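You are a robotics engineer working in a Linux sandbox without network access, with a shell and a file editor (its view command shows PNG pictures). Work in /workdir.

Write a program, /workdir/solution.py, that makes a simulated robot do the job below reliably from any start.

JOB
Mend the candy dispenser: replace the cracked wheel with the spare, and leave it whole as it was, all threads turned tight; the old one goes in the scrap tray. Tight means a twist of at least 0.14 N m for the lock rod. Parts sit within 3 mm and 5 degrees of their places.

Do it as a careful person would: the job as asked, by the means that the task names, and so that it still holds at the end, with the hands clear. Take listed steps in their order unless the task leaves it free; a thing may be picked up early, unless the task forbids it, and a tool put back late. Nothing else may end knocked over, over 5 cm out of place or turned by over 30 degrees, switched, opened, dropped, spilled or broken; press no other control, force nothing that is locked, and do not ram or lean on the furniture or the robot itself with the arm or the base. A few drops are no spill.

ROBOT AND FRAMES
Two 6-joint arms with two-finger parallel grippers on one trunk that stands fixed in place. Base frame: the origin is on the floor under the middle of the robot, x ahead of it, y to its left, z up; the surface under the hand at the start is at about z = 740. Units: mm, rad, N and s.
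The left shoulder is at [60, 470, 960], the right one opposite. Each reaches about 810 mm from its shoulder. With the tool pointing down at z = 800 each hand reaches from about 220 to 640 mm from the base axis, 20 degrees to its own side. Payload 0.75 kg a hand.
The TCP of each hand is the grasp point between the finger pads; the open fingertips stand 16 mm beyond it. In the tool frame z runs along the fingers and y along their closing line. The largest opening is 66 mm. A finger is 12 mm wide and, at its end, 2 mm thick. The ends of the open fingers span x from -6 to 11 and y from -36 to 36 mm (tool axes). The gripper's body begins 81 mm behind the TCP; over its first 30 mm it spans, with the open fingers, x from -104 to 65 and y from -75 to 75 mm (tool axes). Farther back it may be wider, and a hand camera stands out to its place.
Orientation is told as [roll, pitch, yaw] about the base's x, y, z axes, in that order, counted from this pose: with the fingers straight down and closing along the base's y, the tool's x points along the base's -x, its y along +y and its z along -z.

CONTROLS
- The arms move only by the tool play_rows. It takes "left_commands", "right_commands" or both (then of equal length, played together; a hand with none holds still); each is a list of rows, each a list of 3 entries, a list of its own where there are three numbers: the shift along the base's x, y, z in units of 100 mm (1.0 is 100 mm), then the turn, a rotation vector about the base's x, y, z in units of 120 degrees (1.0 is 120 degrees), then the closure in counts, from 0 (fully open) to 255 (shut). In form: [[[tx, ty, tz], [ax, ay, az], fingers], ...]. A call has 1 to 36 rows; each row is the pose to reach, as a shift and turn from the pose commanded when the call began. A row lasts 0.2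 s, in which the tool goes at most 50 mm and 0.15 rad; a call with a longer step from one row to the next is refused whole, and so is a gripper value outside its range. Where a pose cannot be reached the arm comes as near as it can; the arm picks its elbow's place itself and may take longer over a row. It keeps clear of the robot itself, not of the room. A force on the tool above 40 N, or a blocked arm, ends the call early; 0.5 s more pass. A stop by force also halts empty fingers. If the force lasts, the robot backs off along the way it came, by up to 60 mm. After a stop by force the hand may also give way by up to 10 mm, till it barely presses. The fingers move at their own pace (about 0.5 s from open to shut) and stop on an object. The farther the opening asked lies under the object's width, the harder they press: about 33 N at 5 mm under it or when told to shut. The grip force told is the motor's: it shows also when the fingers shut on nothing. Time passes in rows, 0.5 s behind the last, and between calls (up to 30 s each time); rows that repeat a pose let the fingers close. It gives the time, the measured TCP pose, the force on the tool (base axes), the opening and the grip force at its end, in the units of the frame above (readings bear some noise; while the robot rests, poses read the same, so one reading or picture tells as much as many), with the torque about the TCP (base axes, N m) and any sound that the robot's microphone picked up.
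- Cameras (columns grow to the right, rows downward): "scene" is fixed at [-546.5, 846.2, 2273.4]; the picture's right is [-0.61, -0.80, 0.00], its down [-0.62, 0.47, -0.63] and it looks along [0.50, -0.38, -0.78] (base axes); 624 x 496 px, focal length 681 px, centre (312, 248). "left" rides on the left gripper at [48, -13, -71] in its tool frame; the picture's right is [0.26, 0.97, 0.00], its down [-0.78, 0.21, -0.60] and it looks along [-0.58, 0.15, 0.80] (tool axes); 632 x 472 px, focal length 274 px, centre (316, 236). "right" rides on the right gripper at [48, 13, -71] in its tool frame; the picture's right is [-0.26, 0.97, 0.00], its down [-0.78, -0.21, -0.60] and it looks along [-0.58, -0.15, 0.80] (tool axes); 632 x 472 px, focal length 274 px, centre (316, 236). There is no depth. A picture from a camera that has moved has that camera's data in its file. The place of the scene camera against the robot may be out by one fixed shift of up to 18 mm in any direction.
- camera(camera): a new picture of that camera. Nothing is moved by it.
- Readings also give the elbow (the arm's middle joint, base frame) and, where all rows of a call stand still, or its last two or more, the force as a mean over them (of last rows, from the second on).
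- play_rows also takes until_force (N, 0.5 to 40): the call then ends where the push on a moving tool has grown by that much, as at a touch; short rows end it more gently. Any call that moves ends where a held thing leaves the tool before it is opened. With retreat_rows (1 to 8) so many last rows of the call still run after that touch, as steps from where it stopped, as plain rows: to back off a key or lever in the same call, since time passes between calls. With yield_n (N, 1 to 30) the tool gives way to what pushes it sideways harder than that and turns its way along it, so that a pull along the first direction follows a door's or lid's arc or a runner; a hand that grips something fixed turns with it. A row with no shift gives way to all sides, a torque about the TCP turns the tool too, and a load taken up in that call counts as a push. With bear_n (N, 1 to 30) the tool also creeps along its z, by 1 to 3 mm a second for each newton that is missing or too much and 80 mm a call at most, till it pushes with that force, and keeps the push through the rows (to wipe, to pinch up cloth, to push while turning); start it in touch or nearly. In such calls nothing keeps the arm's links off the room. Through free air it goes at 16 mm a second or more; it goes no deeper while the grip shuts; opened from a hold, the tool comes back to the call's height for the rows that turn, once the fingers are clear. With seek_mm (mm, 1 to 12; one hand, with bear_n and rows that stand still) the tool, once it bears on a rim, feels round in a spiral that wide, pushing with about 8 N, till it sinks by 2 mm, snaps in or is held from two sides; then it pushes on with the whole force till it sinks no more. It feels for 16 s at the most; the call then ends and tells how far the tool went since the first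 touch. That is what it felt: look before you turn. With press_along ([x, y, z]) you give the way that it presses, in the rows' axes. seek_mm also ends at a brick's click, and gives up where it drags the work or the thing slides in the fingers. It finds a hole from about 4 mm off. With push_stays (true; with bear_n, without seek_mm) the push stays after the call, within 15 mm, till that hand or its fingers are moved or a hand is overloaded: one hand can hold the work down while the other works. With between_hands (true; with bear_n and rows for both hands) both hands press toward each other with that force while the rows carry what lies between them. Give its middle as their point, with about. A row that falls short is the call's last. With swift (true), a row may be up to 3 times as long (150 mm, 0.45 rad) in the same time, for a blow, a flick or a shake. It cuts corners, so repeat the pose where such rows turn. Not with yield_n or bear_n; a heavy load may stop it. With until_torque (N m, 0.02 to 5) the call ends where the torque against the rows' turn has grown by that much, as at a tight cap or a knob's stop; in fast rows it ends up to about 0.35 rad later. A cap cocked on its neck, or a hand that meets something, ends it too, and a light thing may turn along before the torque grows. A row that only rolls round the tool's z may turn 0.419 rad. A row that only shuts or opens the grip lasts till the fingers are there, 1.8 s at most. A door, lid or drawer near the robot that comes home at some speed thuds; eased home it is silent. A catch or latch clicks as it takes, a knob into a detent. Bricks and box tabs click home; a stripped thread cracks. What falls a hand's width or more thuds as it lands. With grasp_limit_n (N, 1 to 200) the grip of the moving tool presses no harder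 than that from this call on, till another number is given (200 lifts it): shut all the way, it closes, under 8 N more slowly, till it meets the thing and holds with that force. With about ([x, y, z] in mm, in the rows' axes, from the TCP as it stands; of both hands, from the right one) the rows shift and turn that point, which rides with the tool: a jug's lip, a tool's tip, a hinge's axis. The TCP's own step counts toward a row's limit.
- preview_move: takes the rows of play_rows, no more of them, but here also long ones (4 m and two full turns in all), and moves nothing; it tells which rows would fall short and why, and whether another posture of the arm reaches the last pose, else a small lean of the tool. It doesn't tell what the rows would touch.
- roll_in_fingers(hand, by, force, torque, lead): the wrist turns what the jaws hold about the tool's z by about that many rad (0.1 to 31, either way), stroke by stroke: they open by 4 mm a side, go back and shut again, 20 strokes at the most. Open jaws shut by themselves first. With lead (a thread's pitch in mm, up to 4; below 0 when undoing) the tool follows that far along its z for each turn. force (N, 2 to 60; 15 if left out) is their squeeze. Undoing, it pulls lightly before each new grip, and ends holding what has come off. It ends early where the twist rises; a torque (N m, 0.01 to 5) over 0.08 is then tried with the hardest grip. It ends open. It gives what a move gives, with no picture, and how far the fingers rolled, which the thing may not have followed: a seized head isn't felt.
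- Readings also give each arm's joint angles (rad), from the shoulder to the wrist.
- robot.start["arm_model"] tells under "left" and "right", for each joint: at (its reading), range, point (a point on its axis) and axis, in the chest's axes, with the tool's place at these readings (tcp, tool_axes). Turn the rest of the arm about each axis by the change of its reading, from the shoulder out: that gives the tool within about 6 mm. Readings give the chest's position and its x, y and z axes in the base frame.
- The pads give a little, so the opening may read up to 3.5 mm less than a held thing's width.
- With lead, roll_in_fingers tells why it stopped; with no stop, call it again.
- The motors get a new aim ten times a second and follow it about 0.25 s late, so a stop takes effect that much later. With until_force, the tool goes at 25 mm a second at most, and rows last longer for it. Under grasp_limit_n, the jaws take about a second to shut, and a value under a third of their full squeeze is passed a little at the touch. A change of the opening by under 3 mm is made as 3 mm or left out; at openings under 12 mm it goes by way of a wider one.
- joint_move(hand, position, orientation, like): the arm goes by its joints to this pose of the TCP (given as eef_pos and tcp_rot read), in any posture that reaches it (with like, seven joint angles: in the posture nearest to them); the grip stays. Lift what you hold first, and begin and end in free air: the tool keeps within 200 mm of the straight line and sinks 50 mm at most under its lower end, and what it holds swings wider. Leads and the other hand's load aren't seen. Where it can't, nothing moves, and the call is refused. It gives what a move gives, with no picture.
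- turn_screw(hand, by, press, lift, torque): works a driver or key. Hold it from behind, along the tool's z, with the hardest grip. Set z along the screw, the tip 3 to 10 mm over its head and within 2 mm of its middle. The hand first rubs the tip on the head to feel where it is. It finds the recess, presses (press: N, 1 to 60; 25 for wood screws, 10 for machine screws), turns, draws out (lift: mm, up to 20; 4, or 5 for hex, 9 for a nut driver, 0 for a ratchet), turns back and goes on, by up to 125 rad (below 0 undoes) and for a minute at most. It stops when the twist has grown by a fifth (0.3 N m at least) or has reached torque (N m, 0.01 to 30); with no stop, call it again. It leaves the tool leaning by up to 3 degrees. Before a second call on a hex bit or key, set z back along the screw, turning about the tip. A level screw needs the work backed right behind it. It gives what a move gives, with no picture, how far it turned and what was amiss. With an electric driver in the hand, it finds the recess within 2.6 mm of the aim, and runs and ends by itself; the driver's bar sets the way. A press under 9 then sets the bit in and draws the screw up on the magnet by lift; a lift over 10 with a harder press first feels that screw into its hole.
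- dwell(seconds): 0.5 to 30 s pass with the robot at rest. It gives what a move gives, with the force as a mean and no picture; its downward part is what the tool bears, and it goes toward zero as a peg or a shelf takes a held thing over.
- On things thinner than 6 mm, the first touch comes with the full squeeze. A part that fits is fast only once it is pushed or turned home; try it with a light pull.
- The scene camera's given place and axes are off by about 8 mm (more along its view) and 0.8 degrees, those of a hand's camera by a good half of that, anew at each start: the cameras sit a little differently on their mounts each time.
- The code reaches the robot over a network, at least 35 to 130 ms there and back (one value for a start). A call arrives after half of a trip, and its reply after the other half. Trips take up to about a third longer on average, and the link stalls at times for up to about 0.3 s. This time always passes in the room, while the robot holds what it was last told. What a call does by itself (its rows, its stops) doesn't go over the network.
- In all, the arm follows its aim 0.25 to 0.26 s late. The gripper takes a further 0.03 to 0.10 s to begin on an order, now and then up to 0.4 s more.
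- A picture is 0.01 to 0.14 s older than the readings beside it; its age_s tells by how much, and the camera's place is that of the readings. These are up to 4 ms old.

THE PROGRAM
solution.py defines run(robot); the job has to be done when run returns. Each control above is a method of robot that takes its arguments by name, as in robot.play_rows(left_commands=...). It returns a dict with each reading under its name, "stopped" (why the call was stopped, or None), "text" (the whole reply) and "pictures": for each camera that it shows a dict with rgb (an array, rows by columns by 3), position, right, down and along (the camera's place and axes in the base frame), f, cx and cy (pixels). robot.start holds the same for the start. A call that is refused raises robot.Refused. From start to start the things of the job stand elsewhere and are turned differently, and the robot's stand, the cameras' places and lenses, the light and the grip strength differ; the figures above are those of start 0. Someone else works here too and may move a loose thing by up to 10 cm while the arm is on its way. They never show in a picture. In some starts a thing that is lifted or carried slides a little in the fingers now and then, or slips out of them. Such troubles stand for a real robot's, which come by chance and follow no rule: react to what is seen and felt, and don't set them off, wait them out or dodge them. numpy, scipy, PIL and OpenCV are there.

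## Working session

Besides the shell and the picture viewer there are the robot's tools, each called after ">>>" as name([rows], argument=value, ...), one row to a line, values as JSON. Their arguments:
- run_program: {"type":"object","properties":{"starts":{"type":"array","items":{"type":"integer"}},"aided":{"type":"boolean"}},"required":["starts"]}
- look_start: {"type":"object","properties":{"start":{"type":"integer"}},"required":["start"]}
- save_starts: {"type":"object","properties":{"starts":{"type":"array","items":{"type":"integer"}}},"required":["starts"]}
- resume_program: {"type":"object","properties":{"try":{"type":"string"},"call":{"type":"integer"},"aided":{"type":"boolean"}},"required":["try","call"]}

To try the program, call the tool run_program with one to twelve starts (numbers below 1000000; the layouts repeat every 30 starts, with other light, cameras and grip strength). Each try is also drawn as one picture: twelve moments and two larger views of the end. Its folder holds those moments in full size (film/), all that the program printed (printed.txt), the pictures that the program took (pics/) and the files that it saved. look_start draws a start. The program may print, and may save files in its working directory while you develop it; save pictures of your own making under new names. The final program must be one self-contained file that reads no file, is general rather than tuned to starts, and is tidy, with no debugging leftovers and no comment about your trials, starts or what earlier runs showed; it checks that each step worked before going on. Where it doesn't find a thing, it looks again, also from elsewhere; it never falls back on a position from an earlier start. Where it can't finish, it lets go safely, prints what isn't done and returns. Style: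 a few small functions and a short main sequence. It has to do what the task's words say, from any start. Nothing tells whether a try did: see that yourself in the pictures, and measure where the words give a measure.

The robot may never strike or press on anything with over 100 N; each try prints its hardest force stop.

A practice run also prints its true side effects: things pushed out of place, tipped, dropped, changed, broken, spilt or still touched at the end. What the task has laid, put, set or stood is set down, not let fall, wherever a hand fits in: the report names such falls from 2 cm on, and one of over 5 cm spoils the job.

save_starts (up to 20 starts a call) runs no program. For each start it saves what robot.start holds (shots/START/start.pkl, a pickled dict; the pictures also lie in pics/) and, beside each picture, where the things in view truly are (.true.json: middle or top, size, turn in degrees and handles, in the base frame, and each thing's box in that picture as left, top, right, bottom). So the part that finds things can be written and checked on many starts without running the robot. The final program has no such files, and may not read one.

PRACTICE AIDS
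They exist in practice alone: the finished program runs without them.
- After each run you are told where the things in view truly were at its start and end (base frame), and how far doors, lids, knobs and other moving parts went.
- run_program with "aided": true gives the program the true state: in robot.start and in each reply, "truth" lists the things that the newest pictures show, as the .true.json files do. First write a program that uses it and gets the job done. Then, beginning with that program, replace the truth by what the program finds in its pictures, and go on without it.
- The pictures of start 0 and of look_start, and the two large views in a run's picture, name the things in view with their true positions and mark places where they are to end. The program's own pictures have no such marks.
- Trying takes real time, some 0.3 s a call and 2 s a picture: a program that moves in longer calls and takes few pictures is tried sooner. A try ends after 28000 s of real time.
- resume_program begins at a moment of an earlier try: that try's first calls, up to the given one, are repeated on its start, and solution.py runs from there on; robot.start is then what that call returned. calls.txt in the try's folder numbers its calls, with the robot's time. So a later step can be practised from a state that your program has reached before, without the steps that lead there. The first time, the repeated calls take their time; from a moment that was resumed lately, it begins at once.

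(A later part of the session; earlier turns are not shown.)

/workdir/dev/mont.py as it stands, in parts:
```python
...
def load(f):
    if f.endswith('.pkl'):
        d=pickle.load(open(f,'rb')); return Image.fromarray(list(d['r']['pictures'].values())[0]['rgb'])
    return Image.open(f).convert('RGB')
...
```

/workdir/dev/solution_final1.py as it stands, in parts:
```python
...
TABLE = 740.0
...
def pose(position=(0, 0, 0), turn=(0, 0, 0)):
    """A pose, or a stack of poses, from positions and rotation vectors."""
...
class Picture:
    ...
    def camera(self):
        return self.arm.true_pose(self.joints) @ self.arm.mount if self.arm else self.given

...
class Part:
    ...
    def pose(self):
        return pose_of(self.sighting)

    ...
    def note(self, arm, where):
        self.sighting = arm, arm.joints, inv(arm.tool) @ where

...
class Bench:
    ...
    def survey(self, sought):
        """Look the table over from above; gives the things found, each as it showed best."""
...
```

```bash
cd /workdir; wc -c runs/061_*/printed.txt; ls runs/061_start134 runs/061_start134/pics | head -30; head -30 runs/061_start134/calls.txt | cut -c1-260
```

```text
0 runs/061_start126/printed.txt
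0 runs/061_start127/printed.txt
0 runs/061_start128/printed.txt
0 runs/061_start129/printed.txt
0 runs/061_start130/printed.txt
0 runs/061_start131/printed.txt
0 runs/061_start132/printed.txt
0 runs/061_start133/printed.txt
0 runs/061_start134/printed.txt
0 runs/061_start135/printed.txt
0 runs/061_start136/printed.txt
0 runs/061_start137/printed.txt
0 total
runs/061_start134:
calls.txt
film
film.png
pics
printed.txt
solution.py

runs/061_start134/pics:
000_left.json
000_left.png
000_right.json
000_right.png
000_scene.json
000_scene.png
005_right.json
005_right.png
008_right.json
008_right.png
010_right.json
010_right.png
013_right.json
013_right.png
015_right.json
015_right.png
018_right.json
018_right.png
020_left.json
020_left.png
023_left.json
1 3.9 s joint_move
2 6.4 s joint_move
3 9.3 s play_rows
4 9.4 s camera
5 14.0 s play_rows
6 14.0 s camera
7 18.5 s play_rows
8 18.6 s camera
9 22.2 s play_rows
10 22.3 s camera
11 26.0 s play_rows
12 26.0 s camera
13 29.5 s play_rows
14 29.6 s camera
15 34.0 s play_rows
16 34.1 s camera
17 39.1 s play_rows
18 39.1 s camera
19 42.9 s play_rows
20 43.0 s camera
21 46.4 s play_rows
22 46.5 s camera
23 49.9 s play_rows
24 49.9 s camera
25 53.9 s play_rows
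26 53.9 s camera
27 60.9 s play_rows
28 61.0 s camera
29 63.4 s play_rows
30 63.4 s camera
```

View /workdir/runs/061_start134/film.png

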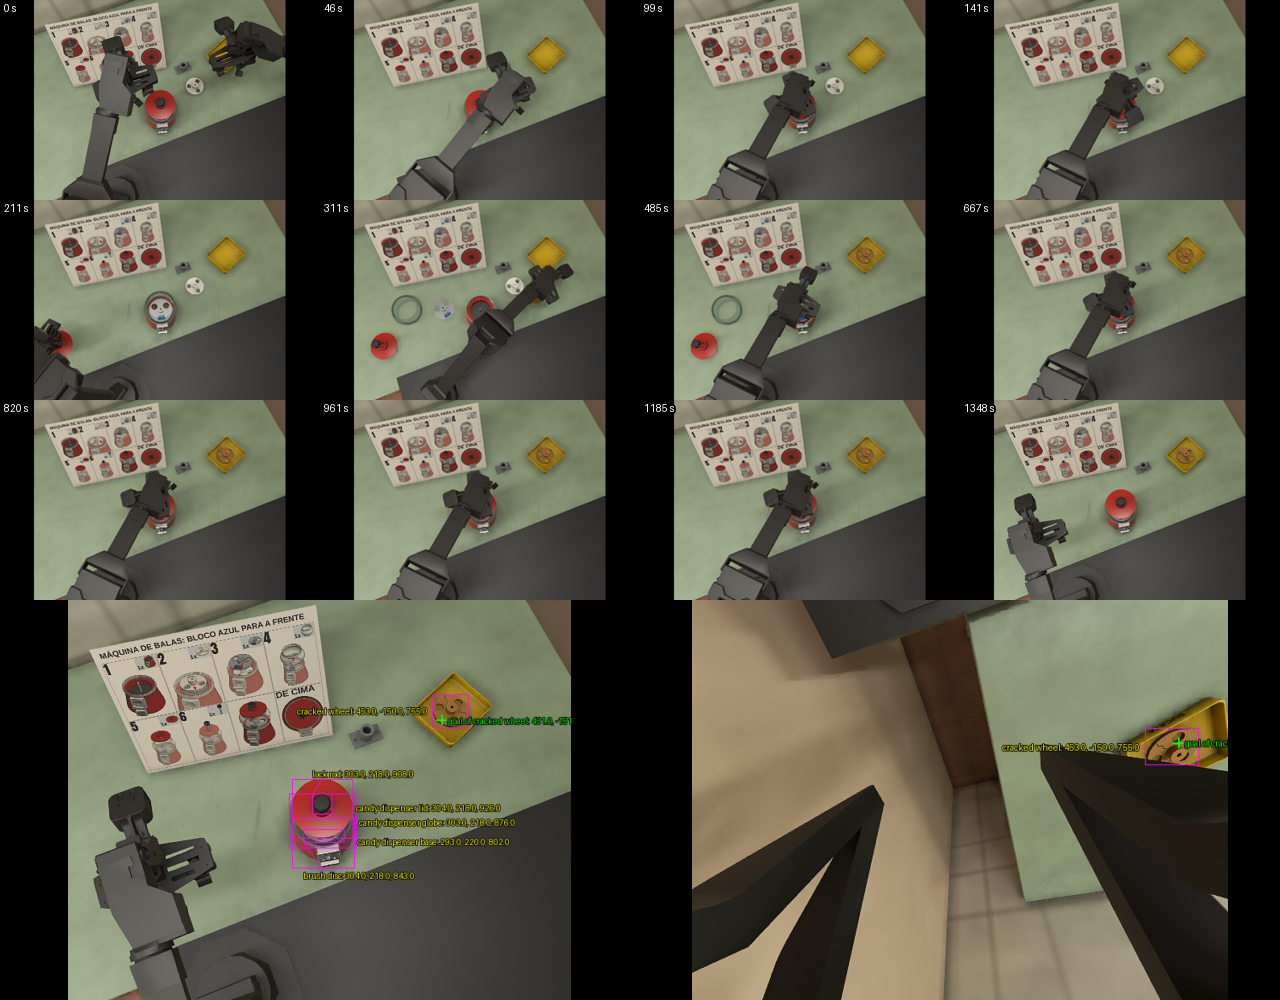

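```bash
cd /workdir && grep -n -v play_rows runs/061_start134/calls.txt | awk -F: '$1>270{print $2}' | tr '\n' ';'; echo; ls runs/061_start134/pics/*.png | tail -30 | xargs -n1 basename | tr '\n' ' '; echo; grep -n -v play_rows runs/061_start135/calls.txt | awk -F: '$1>270{print $2}' | tr '\n' ';'; cat runs/061_start134/pics/$(ls runs/061_start134/pics | tail -2 | head -1)
```

```text
272 540.7 s camera;282 562.9 s camera;284 567.7 s camera;286 569.5 s camera;290 575.2 s camera;294 581.0 s camera;302 595.5 s joint_move;303 595.5 s camera;304 595.6 s camera;306 598.5 s camera;308 601.4 s camera;310 604.3 s camera;555 909.5 s joint_move;556 909.6 s camera;558 912.4 s camera;560 915.4 s camera;562 918.0 s camera;629 1037.1 s joint_move;630 1037.1 s camera;632 1039.7 s camera;643 1064.3 s camera;651 1083.7 s camera;653 1090.9 s camera;655 1094.0 s camera;665 1116.0 s camera;667 1120.8 s camera;669 1122.7 s camera;677 1136.9 s joint_move;678 1137.0 s camera;679 1137.1 s camera;681 1139.9 s camera;683 1142.8 s camera;685 1145.7 s camera;838 1339.6 s joint_move;839 1339.7 s camera;841 1342.5 s camera;
324_left.png 327_left.png 329_left.png 333_left.png 337_left.png 346_left.png 347_left.png 350_left.png 352_left.png 354_left.png 607_left.png 610_left.png 612_left.png 614_left.png 684_left.png 686_left.png 697_left.png 706_left.png 708_left.png 710_left.png 720_left.png 722_left.png 724_left.png 734_left.png 735_left.png 737_left.png 739_left.png 741_left.png 898_left.png 900_left.png 
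280 571.4 s camera;282 575.9 s camera;284 577.7 s camera;296 601.2 s joint_move;297 601.3 s camera;298 601.5 s camera;300 604.6 s camera;302 608.0 s camera;304 611.2 s camera;426 787.3 s joint_move;427 787.4 s camera;429 790.5 s camera;{"position": [255.4, 239.7, 1063.9], "right": [0.5202, 0.8541, -0.0036], "down": [0.664, -0.4017, 0.6308], "along": [0.5372, -0.3305, -0.776], "f": 273.8, "cx": 316.0, "cy": 236.0, "age_s": 0.023}
```

```bash
cd /workdir && python3 - <<'E'
import cv2,numpy as np
ims=[]
for n in '350 354 610 614 737 741 900'.split():
    im=cv2.imread(f'runs/061_start134/pics/{n}_left.png')[60:330,150:480]
    im=cv2.resize(im,None,fx=1.3,fy=1.3); cv2.putText(im,n,(5,20),0,.7,(0,255,255),2); ims.append(im)
ims.append(0*ims[0])
cv2.imwrite('m.png',np.vstack([np.hstack(ims[:4]),np.hstack(ims[4:])]))
E
awk '$1>=310 && $1<=556 {printf "%s:%.1f ", $1, $2-p} {p=$2}' runs/061_start134/calls.txt; echo; echo; awk '$1>=562 && $1<=842 {printf "%s:%.1f ", $1, $2-p} {p=$2}' runs/061_start134/calls.txt; cat dev/knobs.py
```

```text
310:0.1 311:2.4 312:1.8 313:2.1 314:1.8 315:2.0 316:0.7 317:1.6 318:1.9 319:1.6 320:0.7 321:3.2 322:0.7 323:1.6 324:3.1 325:1.6 326:0.7 327:3.2 328:0.8 329:1.5 330:3.2 331:1.9 332:2.0 333:1.9 334:0.7 335:3.2 336:0.7 337:1.6 338:3.1 339:1.6 340:0.7 341:3.2 342:0.8 343:1.5 344:3.2 345:1.9 346:2.0 347:1.3 348:0.8 349:3.1 350:0.8 351:1.5 352:3.2 353:1.6 354:0.7 355:3.2 356:0.7 357:2.0 358:3.1 359:2.0 360:1.9 361:1.4 362:0.8 363:0.9 364:1.0 365:0.9 366:1.0 367:1.0 368:0.9 369:1.0 370:0.9 371:1.0 372:0.9 373:1.0 374:0.9 375:1.0 376:1.0 377:0.9 378:1.0 379:0.9 380:1.0 381:0.9 382:1.0 383:0.9 384:1.0 385:0.9 386:1.0 387:1.0 388:0.9 389:1.0 390:0.9 391:1.0 392:0.9 393:1.0 394:0.9 395:1.0 396:0.8 397:1.5 398:3.2 399:1.3 400:0.8 401:0.9 402:1.0 403:0.9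 404:1.0 405:1.0 406:0.9 407:1.0 408:0.9 409:1.0 410:0.9 411:1.0 412:0.9 413:1.0 414:0.9 415:1.0 416:1.0 417:0.9 418:1.0 419:0.9 420:1.0 421:0.9 422:1.0 423:0.9 424:1.0 425:0.9 426:1.0 427:1.0 428:0.9 429:1.0 430:0.9 431:1.0 432:0.9 433:0.8 434:1.5 435:3.2 436:1.5 437:0.8 438:1.0 439:0.9 440:1.0 441:0.9 442:1.1 443:0.9 444:1.0 445:0.9 446:1.0 447:0.9 448:1.0 449:1.0 450:0.9 451:1.0 452:0.9 453:1.0 454:0.9 455:1.0 456:0.9 457:1.0 458:0.9 459:1.0 460:0.9 461:1.0 462:1.0 463:0.9 464:1.0 465:0.9 466:1.0 467:0.9 468:1.0 469:0.8 470:1.3 471:3.2 472:1.9 473:2.2 474:1.8 475:1.9 476:1.4 477:0.7 478:1.0 479:0.9 480:1.0 481:1.0 482:0.9 483:1.1 484:0.9 485:1.0 486:0.9 487:1.0 488:0.9 489:1.0 490:1.0 491:0.9 492:1.0 493:0.9 494:1.0 495:0.9 496:1.0 497:0.9 498:1.0 499:0.9 500:1.0 501:1.0 502:0.9 503:1.0 504:0.9 505:1.0 506:0.9 507:1.0 508:0.9 509:1.0 510:0.7 511:1.6 512:3.1 513:1.8 514:2.1 515:1.8 516:2.2 517:1.3 518:0.8 519:0.9 520:1.0 521:1.0 522:0.9 523:1.0 524:0.9 525:1.0 526:1.1 527:0.9 528:1.0 529:0.9 530:1.0 531:1.0 532:0.9 533:1.0 534:0.9 535:1.0 536:0.9 537:1.0 538:0.9 539:1.0 540:1.0 541:0.9 542:1.0 543:0.9 544:1.0 545:0.9 546:1.0 547:0.9 548:1.0 549:0.9 550:0.8 551:1.5 552:2.2 553:6.2 554:1.3 555:0.8 556:0.1 

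562:0.0 563:2.4 564:0.8 565:1.5 566:2.0 567:1.3 568:0.8 569:3.9 570:3.0 571:0.8 572:1.3 573:3.2 574:1.7 575:2.0 576:1.3 577:0.8 578:1.2 579:3.1 580:0.8 581:1.5 582:3.2 583:1.3 584:0.8 585:1.1 586:3.2 587:0.7 588:1.6 589:3.2 590:1.3 591:0.7 592:1.2 593:3.2 594:0.7 595:1.6 596:3.1 597:1.4 598:0.7 599:1.2 600:3.1 601:0.8 602:1.5 603:3.2 604:2.0 605:1.9 606:1.4 607:0.7 608:1.2 609:3.2 610:0.7 611:1.6 612:3.1 613:1.4 614:0.7 615:1.2 616:3.1 617:0.8 618:1.5 619:3.2 620:1.6 621:0.7 622:1.2 623:3.1 624:0.8 625:1.5 626:2.2 627:6.0 628:1.3 629:0.8 630:0.0 631:2.5 632:0.1 633:1.4 634:2.3 635:2.4 636:1.3 637:2.0 638:1.9 639:2.2 640:2.2 641:7.7 642:1.2 643:0.0 644:3.2 645:2.0 646:1.3 647:2.8 648:1.4 649:2.1 650:6.6 651:0.0 652:7.2 653:0.0 654:3.1 655:0.0 656:1.4 657:2.4 658:2.4 659:1.3 660:2.0 661:1.9 662:2.0 663:1.9 664:6.6 665:0.1 666:4.8 667:0.0 668:1.8 669:0.1 670:1.9 671:1.8 672:1.5 673:1.4 674:2.9 675:2.6 676:1.4 677:0.7 678:0.1 679:0.1 680:2.8 681:0.0 682:2.9 683:0.0 684:2.8 685:0.1 686:2.3 687:0.8 688:1.6 689:1.9 690:1.4 691:0.7 692:3.2 693:0.7 694:1.4 695:3.1 696:1.7 697:0.7 698:3.2 699:0.7 700:1.6 701:3.1 702:1.6 703:0.8 704:3.1 705:0.8 706:1.5 707:3.2 708:1.5 709:0.8 710:3.1 711:0.8 712:1.5 713:3.2 714:2.0 715:1.9 716:1.4 717:0.7 718:3.2 719:0.7 720:1.6 721:3.1 722:1.6 723:0.8 724:1.1 725:0.9 726:1.0 727:0.9 728:1.0 729:0.9 730:1.0 731:0.9 732:1.0 733:0.9 734:1.0 735:0.9 736:1.0 737:1.0 738:0.9 739:1.0 740:0.9 741:1.0 742:1.0 743:0.9 744:0.9 745:1.0 746:1.0 747:0.9 748:1.0 749:0.9 750:1.0 751:0.9 752:1.0 753:1.0 754:0.9 755:0.9 756:0.8 757:1.6 758:3.2 759:1.9 760:2.0 761:1.3 762:0.8 763:0.9 764:1.0 765:1.0 766:0.9 767:1.0 768:1.2 769:1.0 770:0.9 771:1.0 772:0.9 773:1.0 774:0.9 775:1.0 776:0.9 777:1.0 778:1.0 779:0.9 780:1.0 781:0.9 782:1.0 783:0.9 784:1.0 785:0.9 786:1.0 787:0.9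 788:1.0 789:1.0 790:0.9 791:1.0 792:0.9 793:1.0 794:0.7 795:1.6 796:3.1 797:1.6 798:0.7 799:1.0 800:0.9 801:1.0 802:0.9 803:1.0 804:1.0 805:0.9 806:1.0 807:0.9 808:1.0 809:0.9 810:1.0 811:0.9 812:1.0 813:0.9 814:1.0 815:1.0 816:0.9 817:1.0 818:0.9 819:1.1 820:0.9 821:1.0 822:0.9 823:1.0 824:0.9 825:1.0 826:0.9 827:0.8 828:1.5 829:2.4 830:1.3 831:0.8 832:1.0 833:0.7 834:1.6 835:2.1 836:6.0 837:1.4 838:0.7 839:0.1 840:2.8 841:0.0 842:5.7 import re,glob,sys,numpy as np
from scipy.spatial.transform import Rotation
for r in sorted(sum([glob.glob(f'/workdir/runs/{a}_*/log.txt') for a in sys.argv[1:]],[])):
    o=[]
    for l in open(r):
        m=re.search(r'fit KNOB \((\S+) \[(.*?)\].* d \[(.*)\]',l)
        if m and float(m[1])>best[0]: best=float(m[1]),np.array(m[3].split(),float)
        if 'knob_rise  ' in l: best=0,None
        m=re.search(r'knob_rise -> \((\S+)',l)
        if m: o.append(f'{float(m[1]):.1f}/{np.hypot(*best[1][:2]):.1f}')
    print(r[14:17],r[23:-8],*o)
```

View /workdir/m.png

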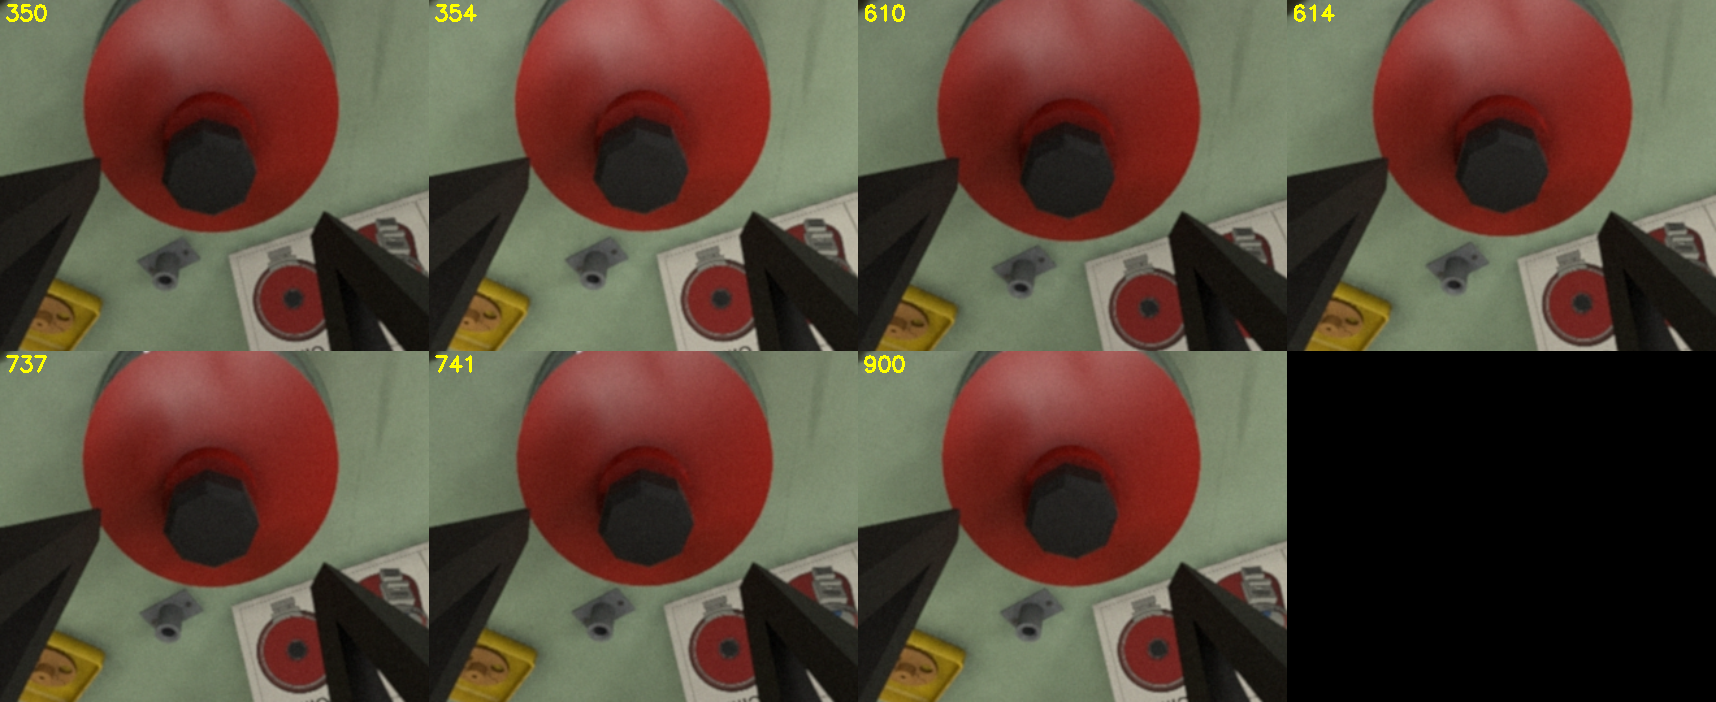

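>>> run_program(starts=[101,138,139,140,141,142,143,144,145,146,147,148])

```text
start 101: the program ran to its end; ended at 773 s after 424 calls; force stops 0; side effects: none; picture: runs/062_start101/film.png
truly, at the start (base frame, mm): candy dispenser base middle [393.0, 179.0, 802.0], turned -130.0 degrees; spare middle [335.0, -47.0, 751.0], turned -63.0 degrees; brush disc middle [401.0, 172.0, 843.0], turned -130.0 degrees; candy dispenser globe middle [401.0, 172.0, 876.0], turned -130.0 degrees; candy dispenser lid middle [401.0, 172.0, 926.0], turned -130.0 degrees; lock rod middle [401.0, 172.0, 908.0], turned -130.0 degrees; cracked wheel middle [401.0, 172.0, 821.0], turned -130.0 degrees; scrap tray top [516.0, -211.0, 744.0], turned -110.0 degrees; scrap tray middle [516.0, -211.0, 753.0], turned -110.0 degrees
truly, at the end (base frame, mm): candy dispenser base middle [392.0, 180.0, 802.0], turned -128.0 degrees; spare middle [400.0, 173.0, 821.0], turned -7.0 degrees; brush disc middle [400.0, 173.0, 843.0], turned -129.0 degrees; candy dispenser globe middle [401.0, 172.0, 876.0], turned -124.0 degrees; candy dispenser lid middle [400.0, 173.0, 926.0], turned -128.0 degrees; lock rod middle [400.0, 174.0, 908.0], turned -39.0 degrees; cracked wheel middle [516.0, -210.0, 755.0], turned -95.0 degrees; scrap tray top [516.0, -211.0, 744.0], turned -110.0 degrees

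start 138: the program ran to its end; ended at 833 s after 452 calls; force stops 0; side effects: none; picture: runs/062_start138/film.png
truly, at the start (base frame, mm): candy dispenser base middle [397.0, 108.0, 802.0], turned -86.0 degrees; spare middle [353.0, -45.0, 751.0], turned 72.0 degrees; brush disc middle [408.0, 108.0, 843.0], turned -86.0 degrees; candy dispenser globe middle [408.0, 108.0, 876.0], turned -86.0 degrees; candy dispenser lid middle [408.0, 108.0, 926.0], turned -86.0 degrees; lock rod middle [408.0, 108.0, 908.0], turned -86.0 degrees; scrap tray top [382.0, -209.0, 744.0], turned -85.0 degrees; scrap tray middle [382.0, -209.0, 753.0], turned -85.0 degrees
truly, at the end (base frame, mm): candy dispenser base middle [397.0, 108.0, 802.0], turned -86.0 degrees; brush disc middle [408.0, 109.0, 843.0], turned -87.0 degrees; candy dispenser globe middle [409.0, 109.0, 876.0], turned -81.0 degrees; candy dispenser lid middle [408.0, 109.0, 926.0], turned -91.0 degrees; lock rod middle [408.0, 109.0, 908.0], turned 23.0 degrees; cracked wheel middle [380.0, -213.0, 755.0], turned -69.0 degrees; scrap tray top [382.0, -209.0, 744.0], turned -85.0 degrees; scrap tray middle [382.0, -209.0, 753.0], turned -85.0 degrees

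start 139: the program ran to its end; ended at 949 s after 526 calls; force stops 0; side effects: none; picture: runs/062_start139/film.png
truly, at the start (base frame, mm): candy dispenser base middle [283.0, 243.0, 802.0], turned -110.0 degrees; spare middle [312.0, -77.0, 751.0], turned 62.0 degrees; brush disc middle [293.0, 240.0, 843.0], turned -110.0 degrees; candy dispenser globe middle [293.0, 240.0, 876.0], turned -110.0 degrees; candy dispenser lid middle [293.0, 240.0, 926.0], turned -110.0 degrees; lock rod middle [293.0, 240.0, 908.0], turned -110.0 degrees; cracked wheel middle [293.0, 240.0, 821.0], turned -110.0 degrees; scrap tray top [506.0, -98.0, 744.0], turned -107.0 degrees; leaflet middle [669.0, 479.0, 873.0], turned -111.0 degrees
truly, at the end (base frame, mm): candy dispenser base middle [281.0, 242.0, 802.0], turned -111.0 degrees; spare middle [291.0, 239.0, 821.0], turned 130.0 degrees; brush disc middle [291.0, 238.0, 843.0], turned -110.0 degrees; candy dispenser globe middle [291.0, 239.0, 876.0], turned -105.0 degrees; candy dispenser lid middle [291.0, 238.0, 926.0], turned -122.0 degrees; lock rod middle [291.0, 238.0, 908.0], turned 23.0 degrees; cracked wheel middle [507.0, -97.0, 755.0], turned 163.0 degrees; scrap tray top [506.0, -98.0, 744.0], turned -107.0 degrees

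start 140: the program ran to its end; ended at 832 s after 449 calls; force stops 0; side effects: none; picture: runs/062_start140/film.png
truly, at the start (base frame, mm): candy dispenser base middle [416.0, 195.0, 802.0], turned -83.0 degrees; spare middle [222.0, 53.0, 751.0], turned -68.0 degrees; brush disc middle [427.0, 196.0, 843.0], turned -83.0 degrees; candy dispenser globe middle [427.0, 196.0, 876.0], turned -83.0 degrees; candy dispenser lid middle [427.0, 196.0, 926.0], turned -83.0 degrees; lock rod middle [427.0, 196.0, 908.0], turned -83.0 degrees; cracked wheel middle [427.0, 196.0, 821.0], turned -83.0 degrees; scrap tray top [390.0, -181.0, 744.0], turned -120.0 degrees; scrap tray middle [390.0, -181.0, 753.0], turned -120.0 degrees
truly, at the end (base frame, mm): candy dispenser base middle [416.0, 194.0, 802.0], turned -82.0 degrees; spare middle [427.0, 196.0, 821.0], turned 38.0 degrees; brush disc middle [427.0, 196.0, 843.0], turned -82.0 degrees; candy dispenser globe middle [426.0, 197.0, 876.0], turned -82.0 degrees; candy dispenser lid middle [426.0, 197.0, 926.0], turned -88.0 degrees; lock rod middle [426.0, 196.0, 908.0], turned -2.0 degrees; cracked wheel middle [387.0, -173.0, 755.0], turned -108.0 degrees; scrap tray top [389.0, -181.0, 744.0], turned -120.0 degrees

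start 141: the program ran to its end; ended at 849 s after 473 calls; force stops 0; side effects: none; picture: runs/062_start141/film.png
truly, at the start (base frame, mm): candy dispenser base middle [324.0, 127.0, 802.0], turned -136.0 degrees; spare middle [262.0, -67.0, 751.0], turned -18.0 degrees; brush disc middle [331.0, 119.0, 843.0], turned -136.0 degrees; candy dispenser globe middle [331.0, 119.0, 876.0], turned -136.0 degrees; candy dispenser lid middle [331.0, 119.0, 926.0], turned -136.0 degrees; lock rod middle [331.0, 119.0, 908.0], turned -136.0 degrees; cracked wheel middle [331.0, 119.0, 821.0], turned -136.0 degrees; scrap tray top [498.0, -237.0, 744.0], turned -92.0 degrees; scrap tray middle [498.0, -237.0, 753.0], turned -92.0 degrees; leaflet middle [701.0, 191.0, 873.0], turned -100.0 degrees
truly, at the end (base frame, mm): candy dispenser base middle [324.0, 125.0, 802.0], turned -134.0 degrees; spare middle [332.0, 117.0, 821.0], turned -14.0 degrees; brush disc middle [332.0, 117.0, 843.0], turned -135.0 degrees; candy dispenser globe middle [332.0, 116.0, 876.0], turned -137.0 degrees; candy dispenser lid middle [332.0, 117.0, 926.0], turned -134.0 degrees; lock rod middle [331.0, 118.0, 908.0], turned -31.0 degrees; cracked wheel middle [501.0, -237.0, 755.0], turned -77.0 degrees; scrap tray top [498.0, -237.0, 744.0], turned -92.0 degrees

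start 142: the program ran to its end; ended at 827 s after 456 calls; force stops 0; side effects: none; picture: runs/062_start142/film.png
truly, at the start (base frame, mm): candy dispenser base middle [380.0, 223.0, 802.0], turned -103.0 degrees; spare middle [439.0, -5.0, 751.0], turned -2.0 degrees; brush disc middle [390.0, 220.0, 843.0], turned -103.0 degrees; candy dispenser globe middle [390.0, 220.0, 876.0], turned -103.0 degrees; candy dispenser lid middle [390.0, 220.0, 926.0], turned -103.0 degrees; lock rod middle [390.0, 220.0, 908.0], turned -103.0 degrees; scrap tray top [507.0, -167.0, 744.0], turned -123.0 degrees; scrap tray middle [507.0, -167.0, 753.0], turned -123.0 degrees
truly, at the end (base frame, mm): candy dispenser base middle [380.0, 223.0, 802.0], turned -103.0 degrees; brush disc middle [391.0, 220.0, 843.0], turned -102.0 degrees; candy dispenser globe middle [391.0, 220.0, 876.0], turned -103.0 degrees; candy dispenser lid middle [391.0, 220.0, 926.0], turned -103.0 degrees; lock rod middle [390.0, 220.0, 908.0], turned -14.0 degrees; cracked wheel middle [503.0, -168.0, 755.0], turned 175.0 degrees; scrap tray top [507.0, -167.0, 744.0], turned -123.0 degrees

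start 143: the program ran to its end; ended at 829 s after 450 calls; force stops 0; side effects: none; picture: runs/062_start143/film.png
truly, at the start (base frame, mm): candy dispenser base middle [364.0, 119.0, 802.0], turned -78.0 degrees; spare middle [304.0, -87.0, 751.0], turned -81.0 degrees; brush disc middle [374.0, 121.0, 843.0], turned -78.0 degrees; candy dispenser globe middle [374.0, 121.0, 876.0], turned -78.0 degrees; candy dispenser lid middle [374.0, 121.0, 926.0], turned -78.0 degrees; lock rod middle [374.0, 121.0, 908.0], turned -78.0 degrees; cracked wheel middle [374.0, 121.0, 821.0], turned -78.0 degrees; scrap tray top [391.0, -259.0, 744.0], turned -58.0 degrees; scrap tray middle [391.0, -259.0, 753.0], turned -58.0 degrees; leaflet middle [662.0, 197.0, 873.0], turned -87.0 degrees
truly, at the end (base frame, mm): candy dispenser base middle [364.0, 117.0, 802.0], turned -75.0 degrees; candy dispenser globe middle [375.0, 120.0, 876.0], turned -77.0 degrees; candy dispenser lid middle [375.0, 120.0, 926.0], turned -75.0 degrees; lock rod middle [374.0, 120.0, 908.0], turned -60.0 degrees; cracked wheel middle [397.0, -265.0, 755.0], turned -73.0 degrees; scrap tray top [391.0, -259.0, 744.0], turned -58.0 degrees; scrap tray middle [391.0, -259.0, 753.0], turned -58.0 degrees

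start 144: the program ran to its end; ended at 814 s after 452 calls; force stops 0; side effects: none; picture: runs/062_start144/film.png
truly, at the start (base frame, mm): candy dispenser base middle [379.0, 158.0, 802.0], turned -110.0 degrees; spare middle [289.0, -15.0, 751.0], turned 146.0 degrees; brush disc middle [389.0, 154.0, 843.0], turned -110.0 degrees; candy dispenser globe middle [389.0, 154.0, 876.0], turned -110.0 degrees; candy dispenser lid middle [389.0, 154.0, 926.0], turned -110.0 degrees; lock rod middle [389.0, 154.0, 908.0], turned -110.0 degrees; cracked wheel middle [389.0, 154.0, 821.0], turned -110.0 degrees; scrap tray top [489.0, -148.0, 744.0], turned -83.0 degrees; scrap tray middle [489.0, -148.0, 753.0], turned -83.0 degrees
truly, at the end (base frame, mm): candy dispenser base middle [381.0, 159.0, 802.0], turned -108.0 degrees; brush disc middle [392.0, 156.0, 843.0], turned -109.0 degrees; candy dispenser globe middle [391.0, 156.0, 876.0], turned -102.0 degrees; candy dispenser lid middle [391.0, 156.0, 926.0], turned -110.0 degrees; lock rod middle [391.0, 155.0, 908.0], turned -22.0 degrees; cracked wheel middle [491.0, -148.0, 755.0], turned 173.0 degrees; scrap tray top [489.0, -148.0, 744.0], turned -83.0 degrees

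start 145: the program ran to its end; ended at 797 s after 433 calls; force stops 0; side effects: none; picture: runs/062_start145/film.png
truly, at the start (base frame, mm): candy dispenser base middle [306.0, 240.0, 802.0], turned -13.0 degrees; brush disc middle [309.0, 250.0, 843.0], turned -13.0 degrees; candy dispenser globe middle [309.0, 250.0, 876.0], turned -13.0 degrees; candy dispenser lid middle [309.0, 250.0, 926.0], turned -13.0 degrees; lock rod middle [309.0, 250.0, 908.0], turned -13.0 degrees; cracked wheel middle [309.0, 250.0, 821.0], turned -13.0 degrees; scrap tray top [424.0, -99.0, 744.0], turned -73.0 degrees; leaflet middle [575.0, 496.0, 873.0], turned -108.0 degrees
truly, at the end (base frame, mm): candy dispenser base middle [306.0, 240.0, 802.0], turned -13.0 degrees; brush disc middle [309.0, 251.0, 843.0], turned -14.0 degrees; candy dispenser globe middle [309.0, 250.0, 876.0], turned -10.0 degrees; candy dispenser lid middle [309.0, 251.0, 926.0], turned -14.0 degrees; lock rod middle [308.0, 251.0, 908.0], turned 91.0 degrees; cracked wheel middle [427.0, -98.0, 755.0], turned -73.0 degrees; scrap tray top [424.0, -99.0, 744.0], turned -73.0 degrees; leaflet middle [575.0, 496.0, 873.0], turned -108.0 degrees

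start 146: the program ran to its end; ended at 839 s after 488 calls; force stops 0; side effects: none; picture: runs/062_start146/film.png
truly, at the start (base frame, mm): candy dispenser base middle [296.0, 297.0, 802.0], turned -78.0 degrees; spare middle [346.0, 139.0, 751.0], turned -25.0 degrees; brush disc middle [306.0, 300.0, 843.0], turned -78.0 degrees; candy dispenser globe middle [306.0, 300.0, 876.0], turned -78.0 degrees; candy dispenser lid middle [306.0, 300.0, 926.0], turned -78.0 degrees; lock rod middle [306.0, 300.0, 908.0], turned -78.0 degrees; cracked wheel middle [306.0, 300.0, 821.0], turned -78.0 degrees; scrap tray top [391.0, -93.0, 744.0], turned 41.0 degrees; leaflet middle [642.0, 486.0, 873.0], turned -70.0 degrees
truly, at the end (base frame, mm): candy dispenser base middle [295.0, 297.0, 802.0], turned -79.0 degrees; spare middle [306.0, 300.0, 821.0], turned -82.0 degrees; brush disc middle [306.0, 299.0, 843.0], turned -79.0 degrees; candy dispenser globe middle [306.0, 298.0, 876.0], turned -81.0 degrees; candy dispenser lid middle [305.0, 298.0, 926.0], turned -78.0 degrees; lock rod middle [305.0, 299.0, 908.0], turned -55.0 degrees; cracked wheel middle [390.0, -94.0, 755.0], turned 177.0 degrees; scrap tray top [391.0, -93.0, 744.0], turned 41.0 degrees

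start 147: the program ran to its end; ended at 871 s after 455 calls; force stops 0; side effects: none; picture: runs/062_start147/film.png
truly, at the start (base frame, mm): candy dispenser base middle [310.0, 103.0, 802.0], turned -116.0 degrees; spare middle [226.0, -101.0, 751.0], turned -113.0 degrees; brush disc middle [319.0, 98.0, 843.0], turned -116.0 degrees; candy dispenser globe middle [319.0, 98.0, 876.0], turned -116.0 degrees; candy dispenser lid middle [319.0, 98.0, 926.0], turned -116.0 degrees; lock rod middle [319.0, 98.0, 908.0], turned -116.0 degrees; cracked wheel middle [319.0, 98.0, 821.0], turned -116.0 degrees; scrap tray top [523.0, -147.0, 744.0], turned -122.0 degrees; scrap tray middle [523.0, -147.0, 753.0], turned -122.0 degrees; leaflet middle [642.0, 330.0, 873.0], turned -72.0 degrees
truly, at the end (base frame, mm): candy dispenser base middle [310.0, 103.0, 802.0], turned -116.0 degrees; brush disc middle [320.0, 99.0, 843.0], turned -115.0 degrees; candy dispenser globe middle [320.0, 99.0, 876.0], turned -122.0 degrees; candy dispenser lid middle [320.0, 99.0, 926.0], turned -116.0 degrees; lock rod middle [319.0, 99.0, 908.0], turned 144.0 degrees; cracked wheel middle [523.0, -148.0, 755.0], turned -108.0 degrees; scrap tray top [523.0, -147.0, 744.0], turned -122.0 degrees

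start 148: the program ran to its end; ended at 746 s after 419 calls; force stops 0; side effects: none; picture: runs/062_start148/film.png
truly, at the start (base frame, mm): candy dispenser base middle [434.0, 343.0, 802.0], turned -88.0 degrees; spare middle [384.0, -17.0, 751.0], turned -103.0 degrees; brush disc middle [444.0, 344.0, 843.0], turned -88.0 degrees; candy dispenser globe middle [444.0, 344.0, 876.0], turned -88.0 degrees; candy dispenser lid middle [444.0, 344.0, 926.0], turned -88.0 degrees; lock rod middle [444.0, 344.0, 908.0], turned -88.0 degrees; cracked wheel middle [444.0, 344.0, 821.0], turned -88.0 degrees; scrap tray top [538.0, -71.0, 744.0], turned -70.0 degrees
truly, at the end (base frame, mm): candy dispenser base middle [434.0, 343.0, 802.0], turned -88.0 degrees; spare middle [445.0, 344.0, 821.0], turned -88.0 degrees; brush disc middle [445.0, 343.0, 843.0], turned -88.0 degrees; candy dispenser globe middle [446.0, 343.0, 876.0], turned -89.0 degrees; candy dispenser lid middle [445.0, 343.0, 926.0], turned -88.0 degrees; lock rod middle [445.0, 344.0, 908.0], turned 13.0 degrees; cracked wheel middle [536.0, -65.0, 755.0], turned -146.0 degrees; scrap tray top [538.0, -71.0, 744.0], turned -70.0 degrees
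```

```bash
cd /workdir; cat runs/062_*/printed.txt | wc -c; cat > dev/inside.py <<'E'
"""For clean runs: crop the hand-camera views of the dispenser after the spare / disc went in."""
import sys,glob,json,cv2,numpy as np,re,os
def pics(r):
    return [(f,json.load(open(f[:-3]+'json'))) for f in sorted(glob.glob(r+'/pics/*.png')) if not os.path.basename(f).startswith('000')]
rows=[]
for r in sorted(sum([glob.glob(f'/workdir/runs/{a}_*') for a in sys.argv[1:]],[])):
    calls=[l.split() for l in open(r+'/calls.txt')]
    cams=[i for i,c in enumerate(calls) if c[3]=='camera']
    P=pics(r); assert len(P)==len(cams),(r,len(P),len(cams))
    # the last picture looks at the knob; pictures right after a joint_move over the same place
    last=np.array(P[-1][1]['position'])
    sel=[(f,j) for (f,j),i in zip(P,cams) if calls[i-1][3]=='joint_move' and 'left' in f and np.hypot(*(np.array(j['position'])-last)[:2])<45]
    low=[s for s in sel if s[1]['position'][2]<last[2]-15]
    tiles=[]
    spare=[s for s in low if s[1]['position'][2]<last[2]-42][-1:]
    disc=[s for s in low if s[1]['position'][2]>=last[2]-42][-1:]
    for f,j in spare+disc:
        tiles.append(cv2.resize(cv2.imread(f)[70:330,185:445],(200,200),interpolation=cv2.INTER_AREA))
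    while len(tiles)<2: tiles.append(np.zeros((200,200,3),np.uint8))
    t=np.hstack(tiles); cv2.putText(t,r.split('start')[-1],(3,16),0,.6,(0,255,255),2); rows.append(t)
    print(r[-12:],len(calls),len(low),len(sel))
while len(rows)%4: rows.append(0*rows[0])
cv2.imwrite('/workdir/m.png',np.vstack([np.hstack(rows[i:i+4]) for i in range(0,len(rows),4)]))
E
python3 dev/inside.py 061 062 | tr '\n' ';'; grep -n -E "TROUBLE|STOPPED" runs/057_start101/log.txt | head -5
```

```text
0
061_start126 429 5 10;061_start127 437 5 10;061_start128 432 5 10;061_start129 505 5 10;061_start130 425 5 10;061_start131 436 5 10;061_start132 431 5 10;061_start133 445 5 10;061_start134 842 5 13;061_start135 430 5 10;061_start136 443 5 10;061_start137 421 5 10;062_start101 424 5 10;062_start138 452 5 10;062_start139 526 7 12;062_start140 449 5 11;062_start141 473 6 11;062_start142 456 5 10;062_start143 450 5 10;062_start144 452 6 11;062_start145 433 5 10;062_start146 488 5 10;062_start147 455 5 10;062_start148 419 5 10;205:125  247.7    STOPPED stopped in row 12 (left hand): the held thing left the tool; the commanded pose is now the measured one
207:125  247.7    TROUBLE stopped in row 12 (left hand): the held thing left the tool; the commanded pose is now the measured one
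439:162  362.8    TROUBLE the globe is not to be seen
652:194  481.6    TROUBLE the globe is not to be seen
```

View /workdir/m.png

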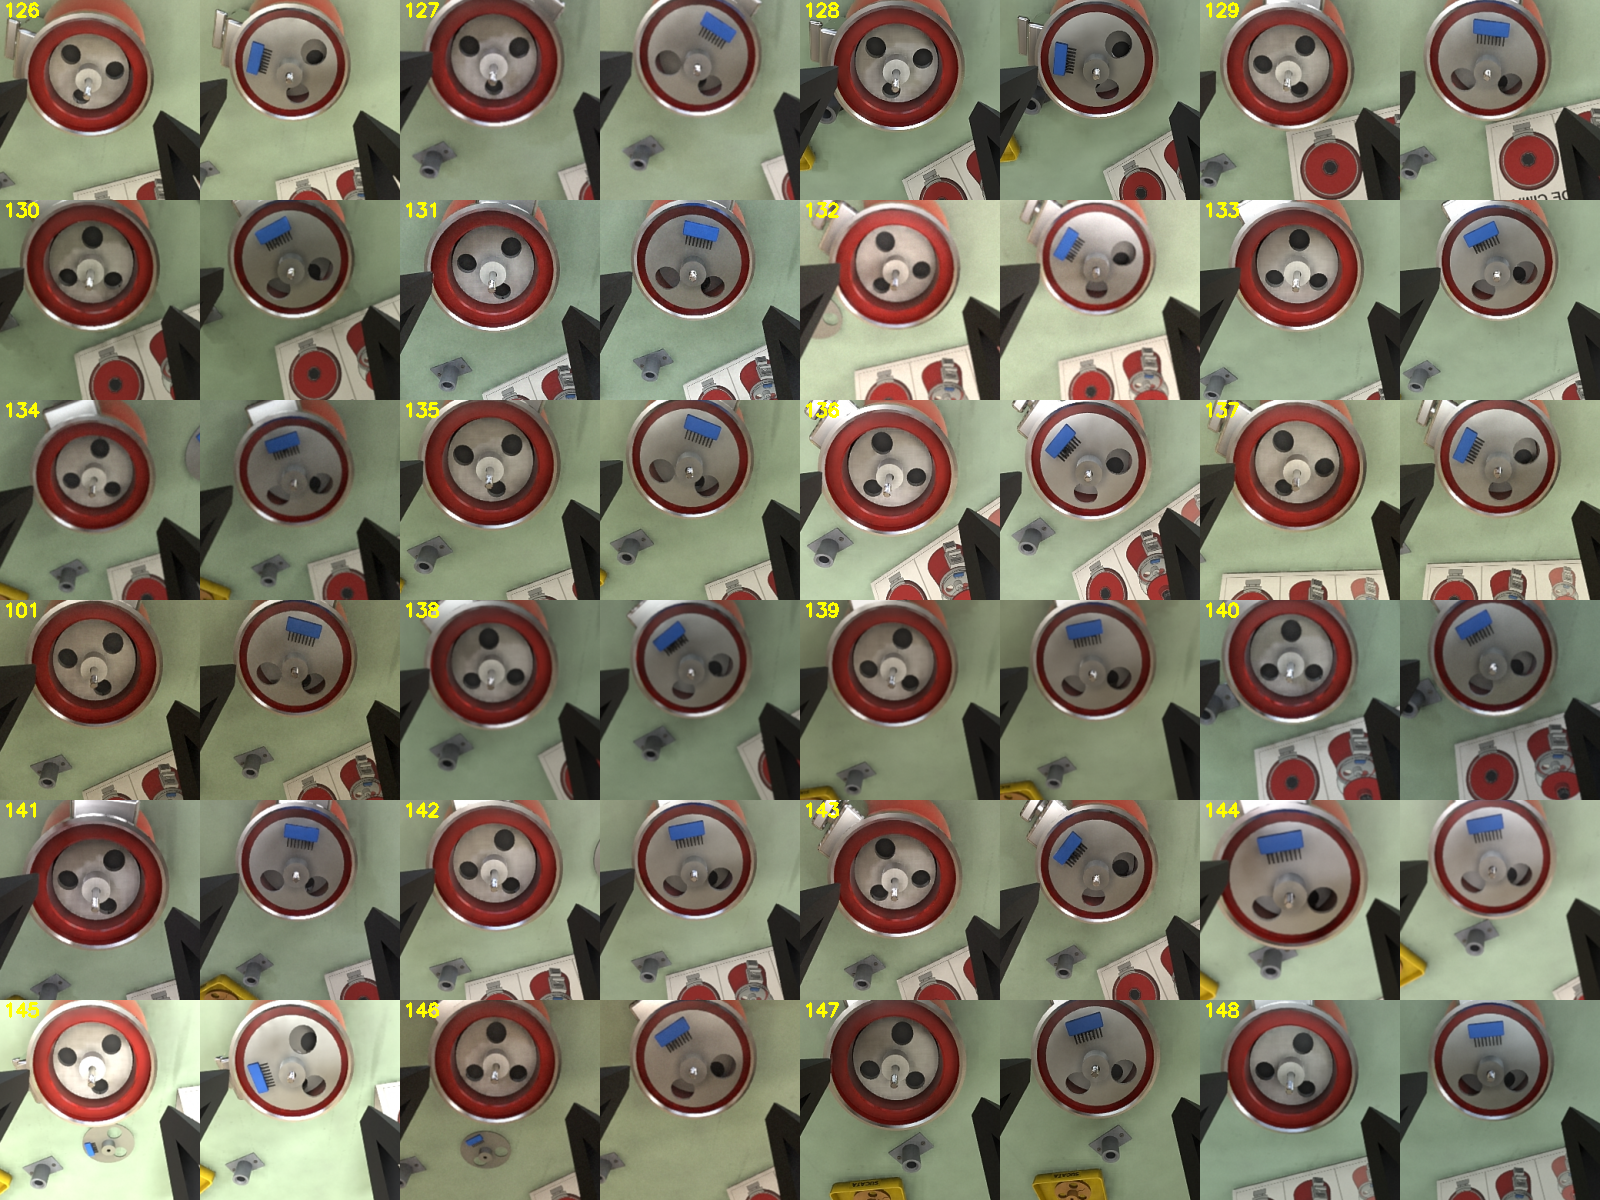

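>>> resume_program(try="057_start101", call=162)

```text
start 101: the program crashed; ended at 363 s after 0 calls; force stops 0; side effects: none; picture: runs/063_start101/film.png
truly, at the start (base frame, mm): candy dispenser base middle [393.0, 179.0, 802.0], turned -130.0 degrees; spare middle [335.0, -47.0, 751.0], turned -63.0 degrees; brush disc middle [401.0, 172.0, 843.0], turned -130.0 degrees; candy dispenser globe middle [401.0, 172.0, 876.0], turned -130.0 degrees; candy dispenser lid middle [401.0, 172.0, 926.0], turned -130.0 degrees; lock rod middle [401.0, 172.0, 908.0], turned -130.0 degrees; cracked wheel middle [401.0, 172.0, 821.0], turned -130.0 degrees; scrap tray top [516.0, -211.0, 744.0], turned -110.0 degrees; scrap tray middle [516.0, -211.0, 753.0], turned -110.0 degrees
truly, at the end (base frame, mm): candy dispenser base middle [392.0, 179.0, 802.0], turned -129.0 degrees; spare middle [335.0, -47.0, 751.0], turned -63.0 degrees; brush disc middle [401.0, 172.0, 843.0], turned -129.0 degrees; candy dispenser globe middle [518.0, 139.0, 803.0], turned 75.0 degrees; candy dispenser lid middle [522.0, 576.0, 754.0], turned -68.0 degrees; lock rod middle [521.0, 577.0, 790.0], turned -71.0 degrees; cracked wheel middle [400.0, 172.0, 821.0], turned -129.0 degrees; scrap tray top [516.0, -211.0, 744.0], turned -110.0 degrees
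Traceback (most recent call last):
  File "solution.py", line 1377, in run
    bench = Bench(robot)
  File "solution.py", line 746, in __init__
    self.arms = [Arm(robot, "left"), Arm(robot, "right")]
                                     ~~~^^^^^^^^^^^^^^^^
  File "solution.py", line 388, in __init__
    self.find_mount(robot.start["pictures"][name])
                    ~~~~~~~~~~~~~~~~~~~~~~~^^^^^^
KeyError: 'right'
```

```bash
cd /workdir && cmp solution.py dev/solution_final1.py && cat > dev/exp_giveup.py <<'E'


_run = run
def find_things(bench):
    bench.lid.floor = 0; bench.globe.floor = 0; bench.globe.fallen = True
    print([p.name for p in bench.survey([bench.lid, bench.spare, bench.tray, bench.disc])])
    bench.worker = bench.arms[0]
    bench.globe.note(bench.worker, pose((470, 160, TABLE)))
def take_off_lid(bench): pass
def run(robot):
    robot.start["pictures"] = {n: robot.camera(camera=n)["pictures"][n] for n in ("left", "right")}
    _run(robot)
E
cat dev/exp_giveup.py >> solution.py
```

```text
(no output)
```

>>> resume_program(try="057_start101", call=162)

```text
start 101: the program ran to its end; ended at 1661 s after 344 calls; force stops 0; side effects: none; picture: runs/064_start101/film.png
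truly, at the start (base frame, mm): candy dispenser base middle [393.0, 179.0, 802.0], turned -130.0 degrees; spare middle [335.0, -47.0, 751.0], turned -63.0 degrees; brush disc middle [401.0, 172.0, 843.0], turned -130.0 degrees; candy dispenser globe middle [401.0, 172.0, 876.0], turned -130.0 degrees; candy dispenser lid middle [401.0, 172.0, 926.0], turned -130.0 degrees; lock rod middle [401.0, 172.0, 908.0], turned -130.0 degrees; cracked wheel middle [401.0, 172.0, 821.0], turned -130.0 degrees; scrap tray top [516.0, -211.0, 744.0], turned -110.0 degrees; scrap tray middle [516.0, -211.0, 753.0], turned -110.0 degrees
truly, at the end (base frame, mm): candy dispenser base middle [392.0, 179.0, 802.0], turned -129.0 degrees; spare middle [335.0, -47.0, 751.0], turned -63.0 degrees; brush disc middle [401.0, 172.0, 843.0], turned -129.0 degrees; candy dispenser globe middle [518.0, 139.0, 803.0], turned 75.0 degrees; candy dispenser lid middle [522.0, 576.0, 754.0], turned -68.0 degrees; lock rod middle [521.0, 577.0, 790.0], turned -71.0 degrees; cracked wheel middle [400.0, 172.0, 821.0], turned -129.0 degrees; scrap tray top [516.0, -211.0, 744.0], turned -110.0 degrees
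['brush disc', 'scrap tray', 'lid', 'spare wheel']
Stopped, as the globe is not to be seen. Not done: take off the globe, take out the brush disc, scrap the cracked wheel, put in the spare wheel, put back the brush disc, put back the globe, put back the lid, tighten the lock rod
```

```bash
cd /workdir && cp dev/solution_final1.py solution.py; tail -3 solution.py
```

```text
            print(f"Stopped, as {trouble}. Not done:", ", ".join(name for name, *_ in steps[done:]))
            break
    persist(bench, clear_hands)
```

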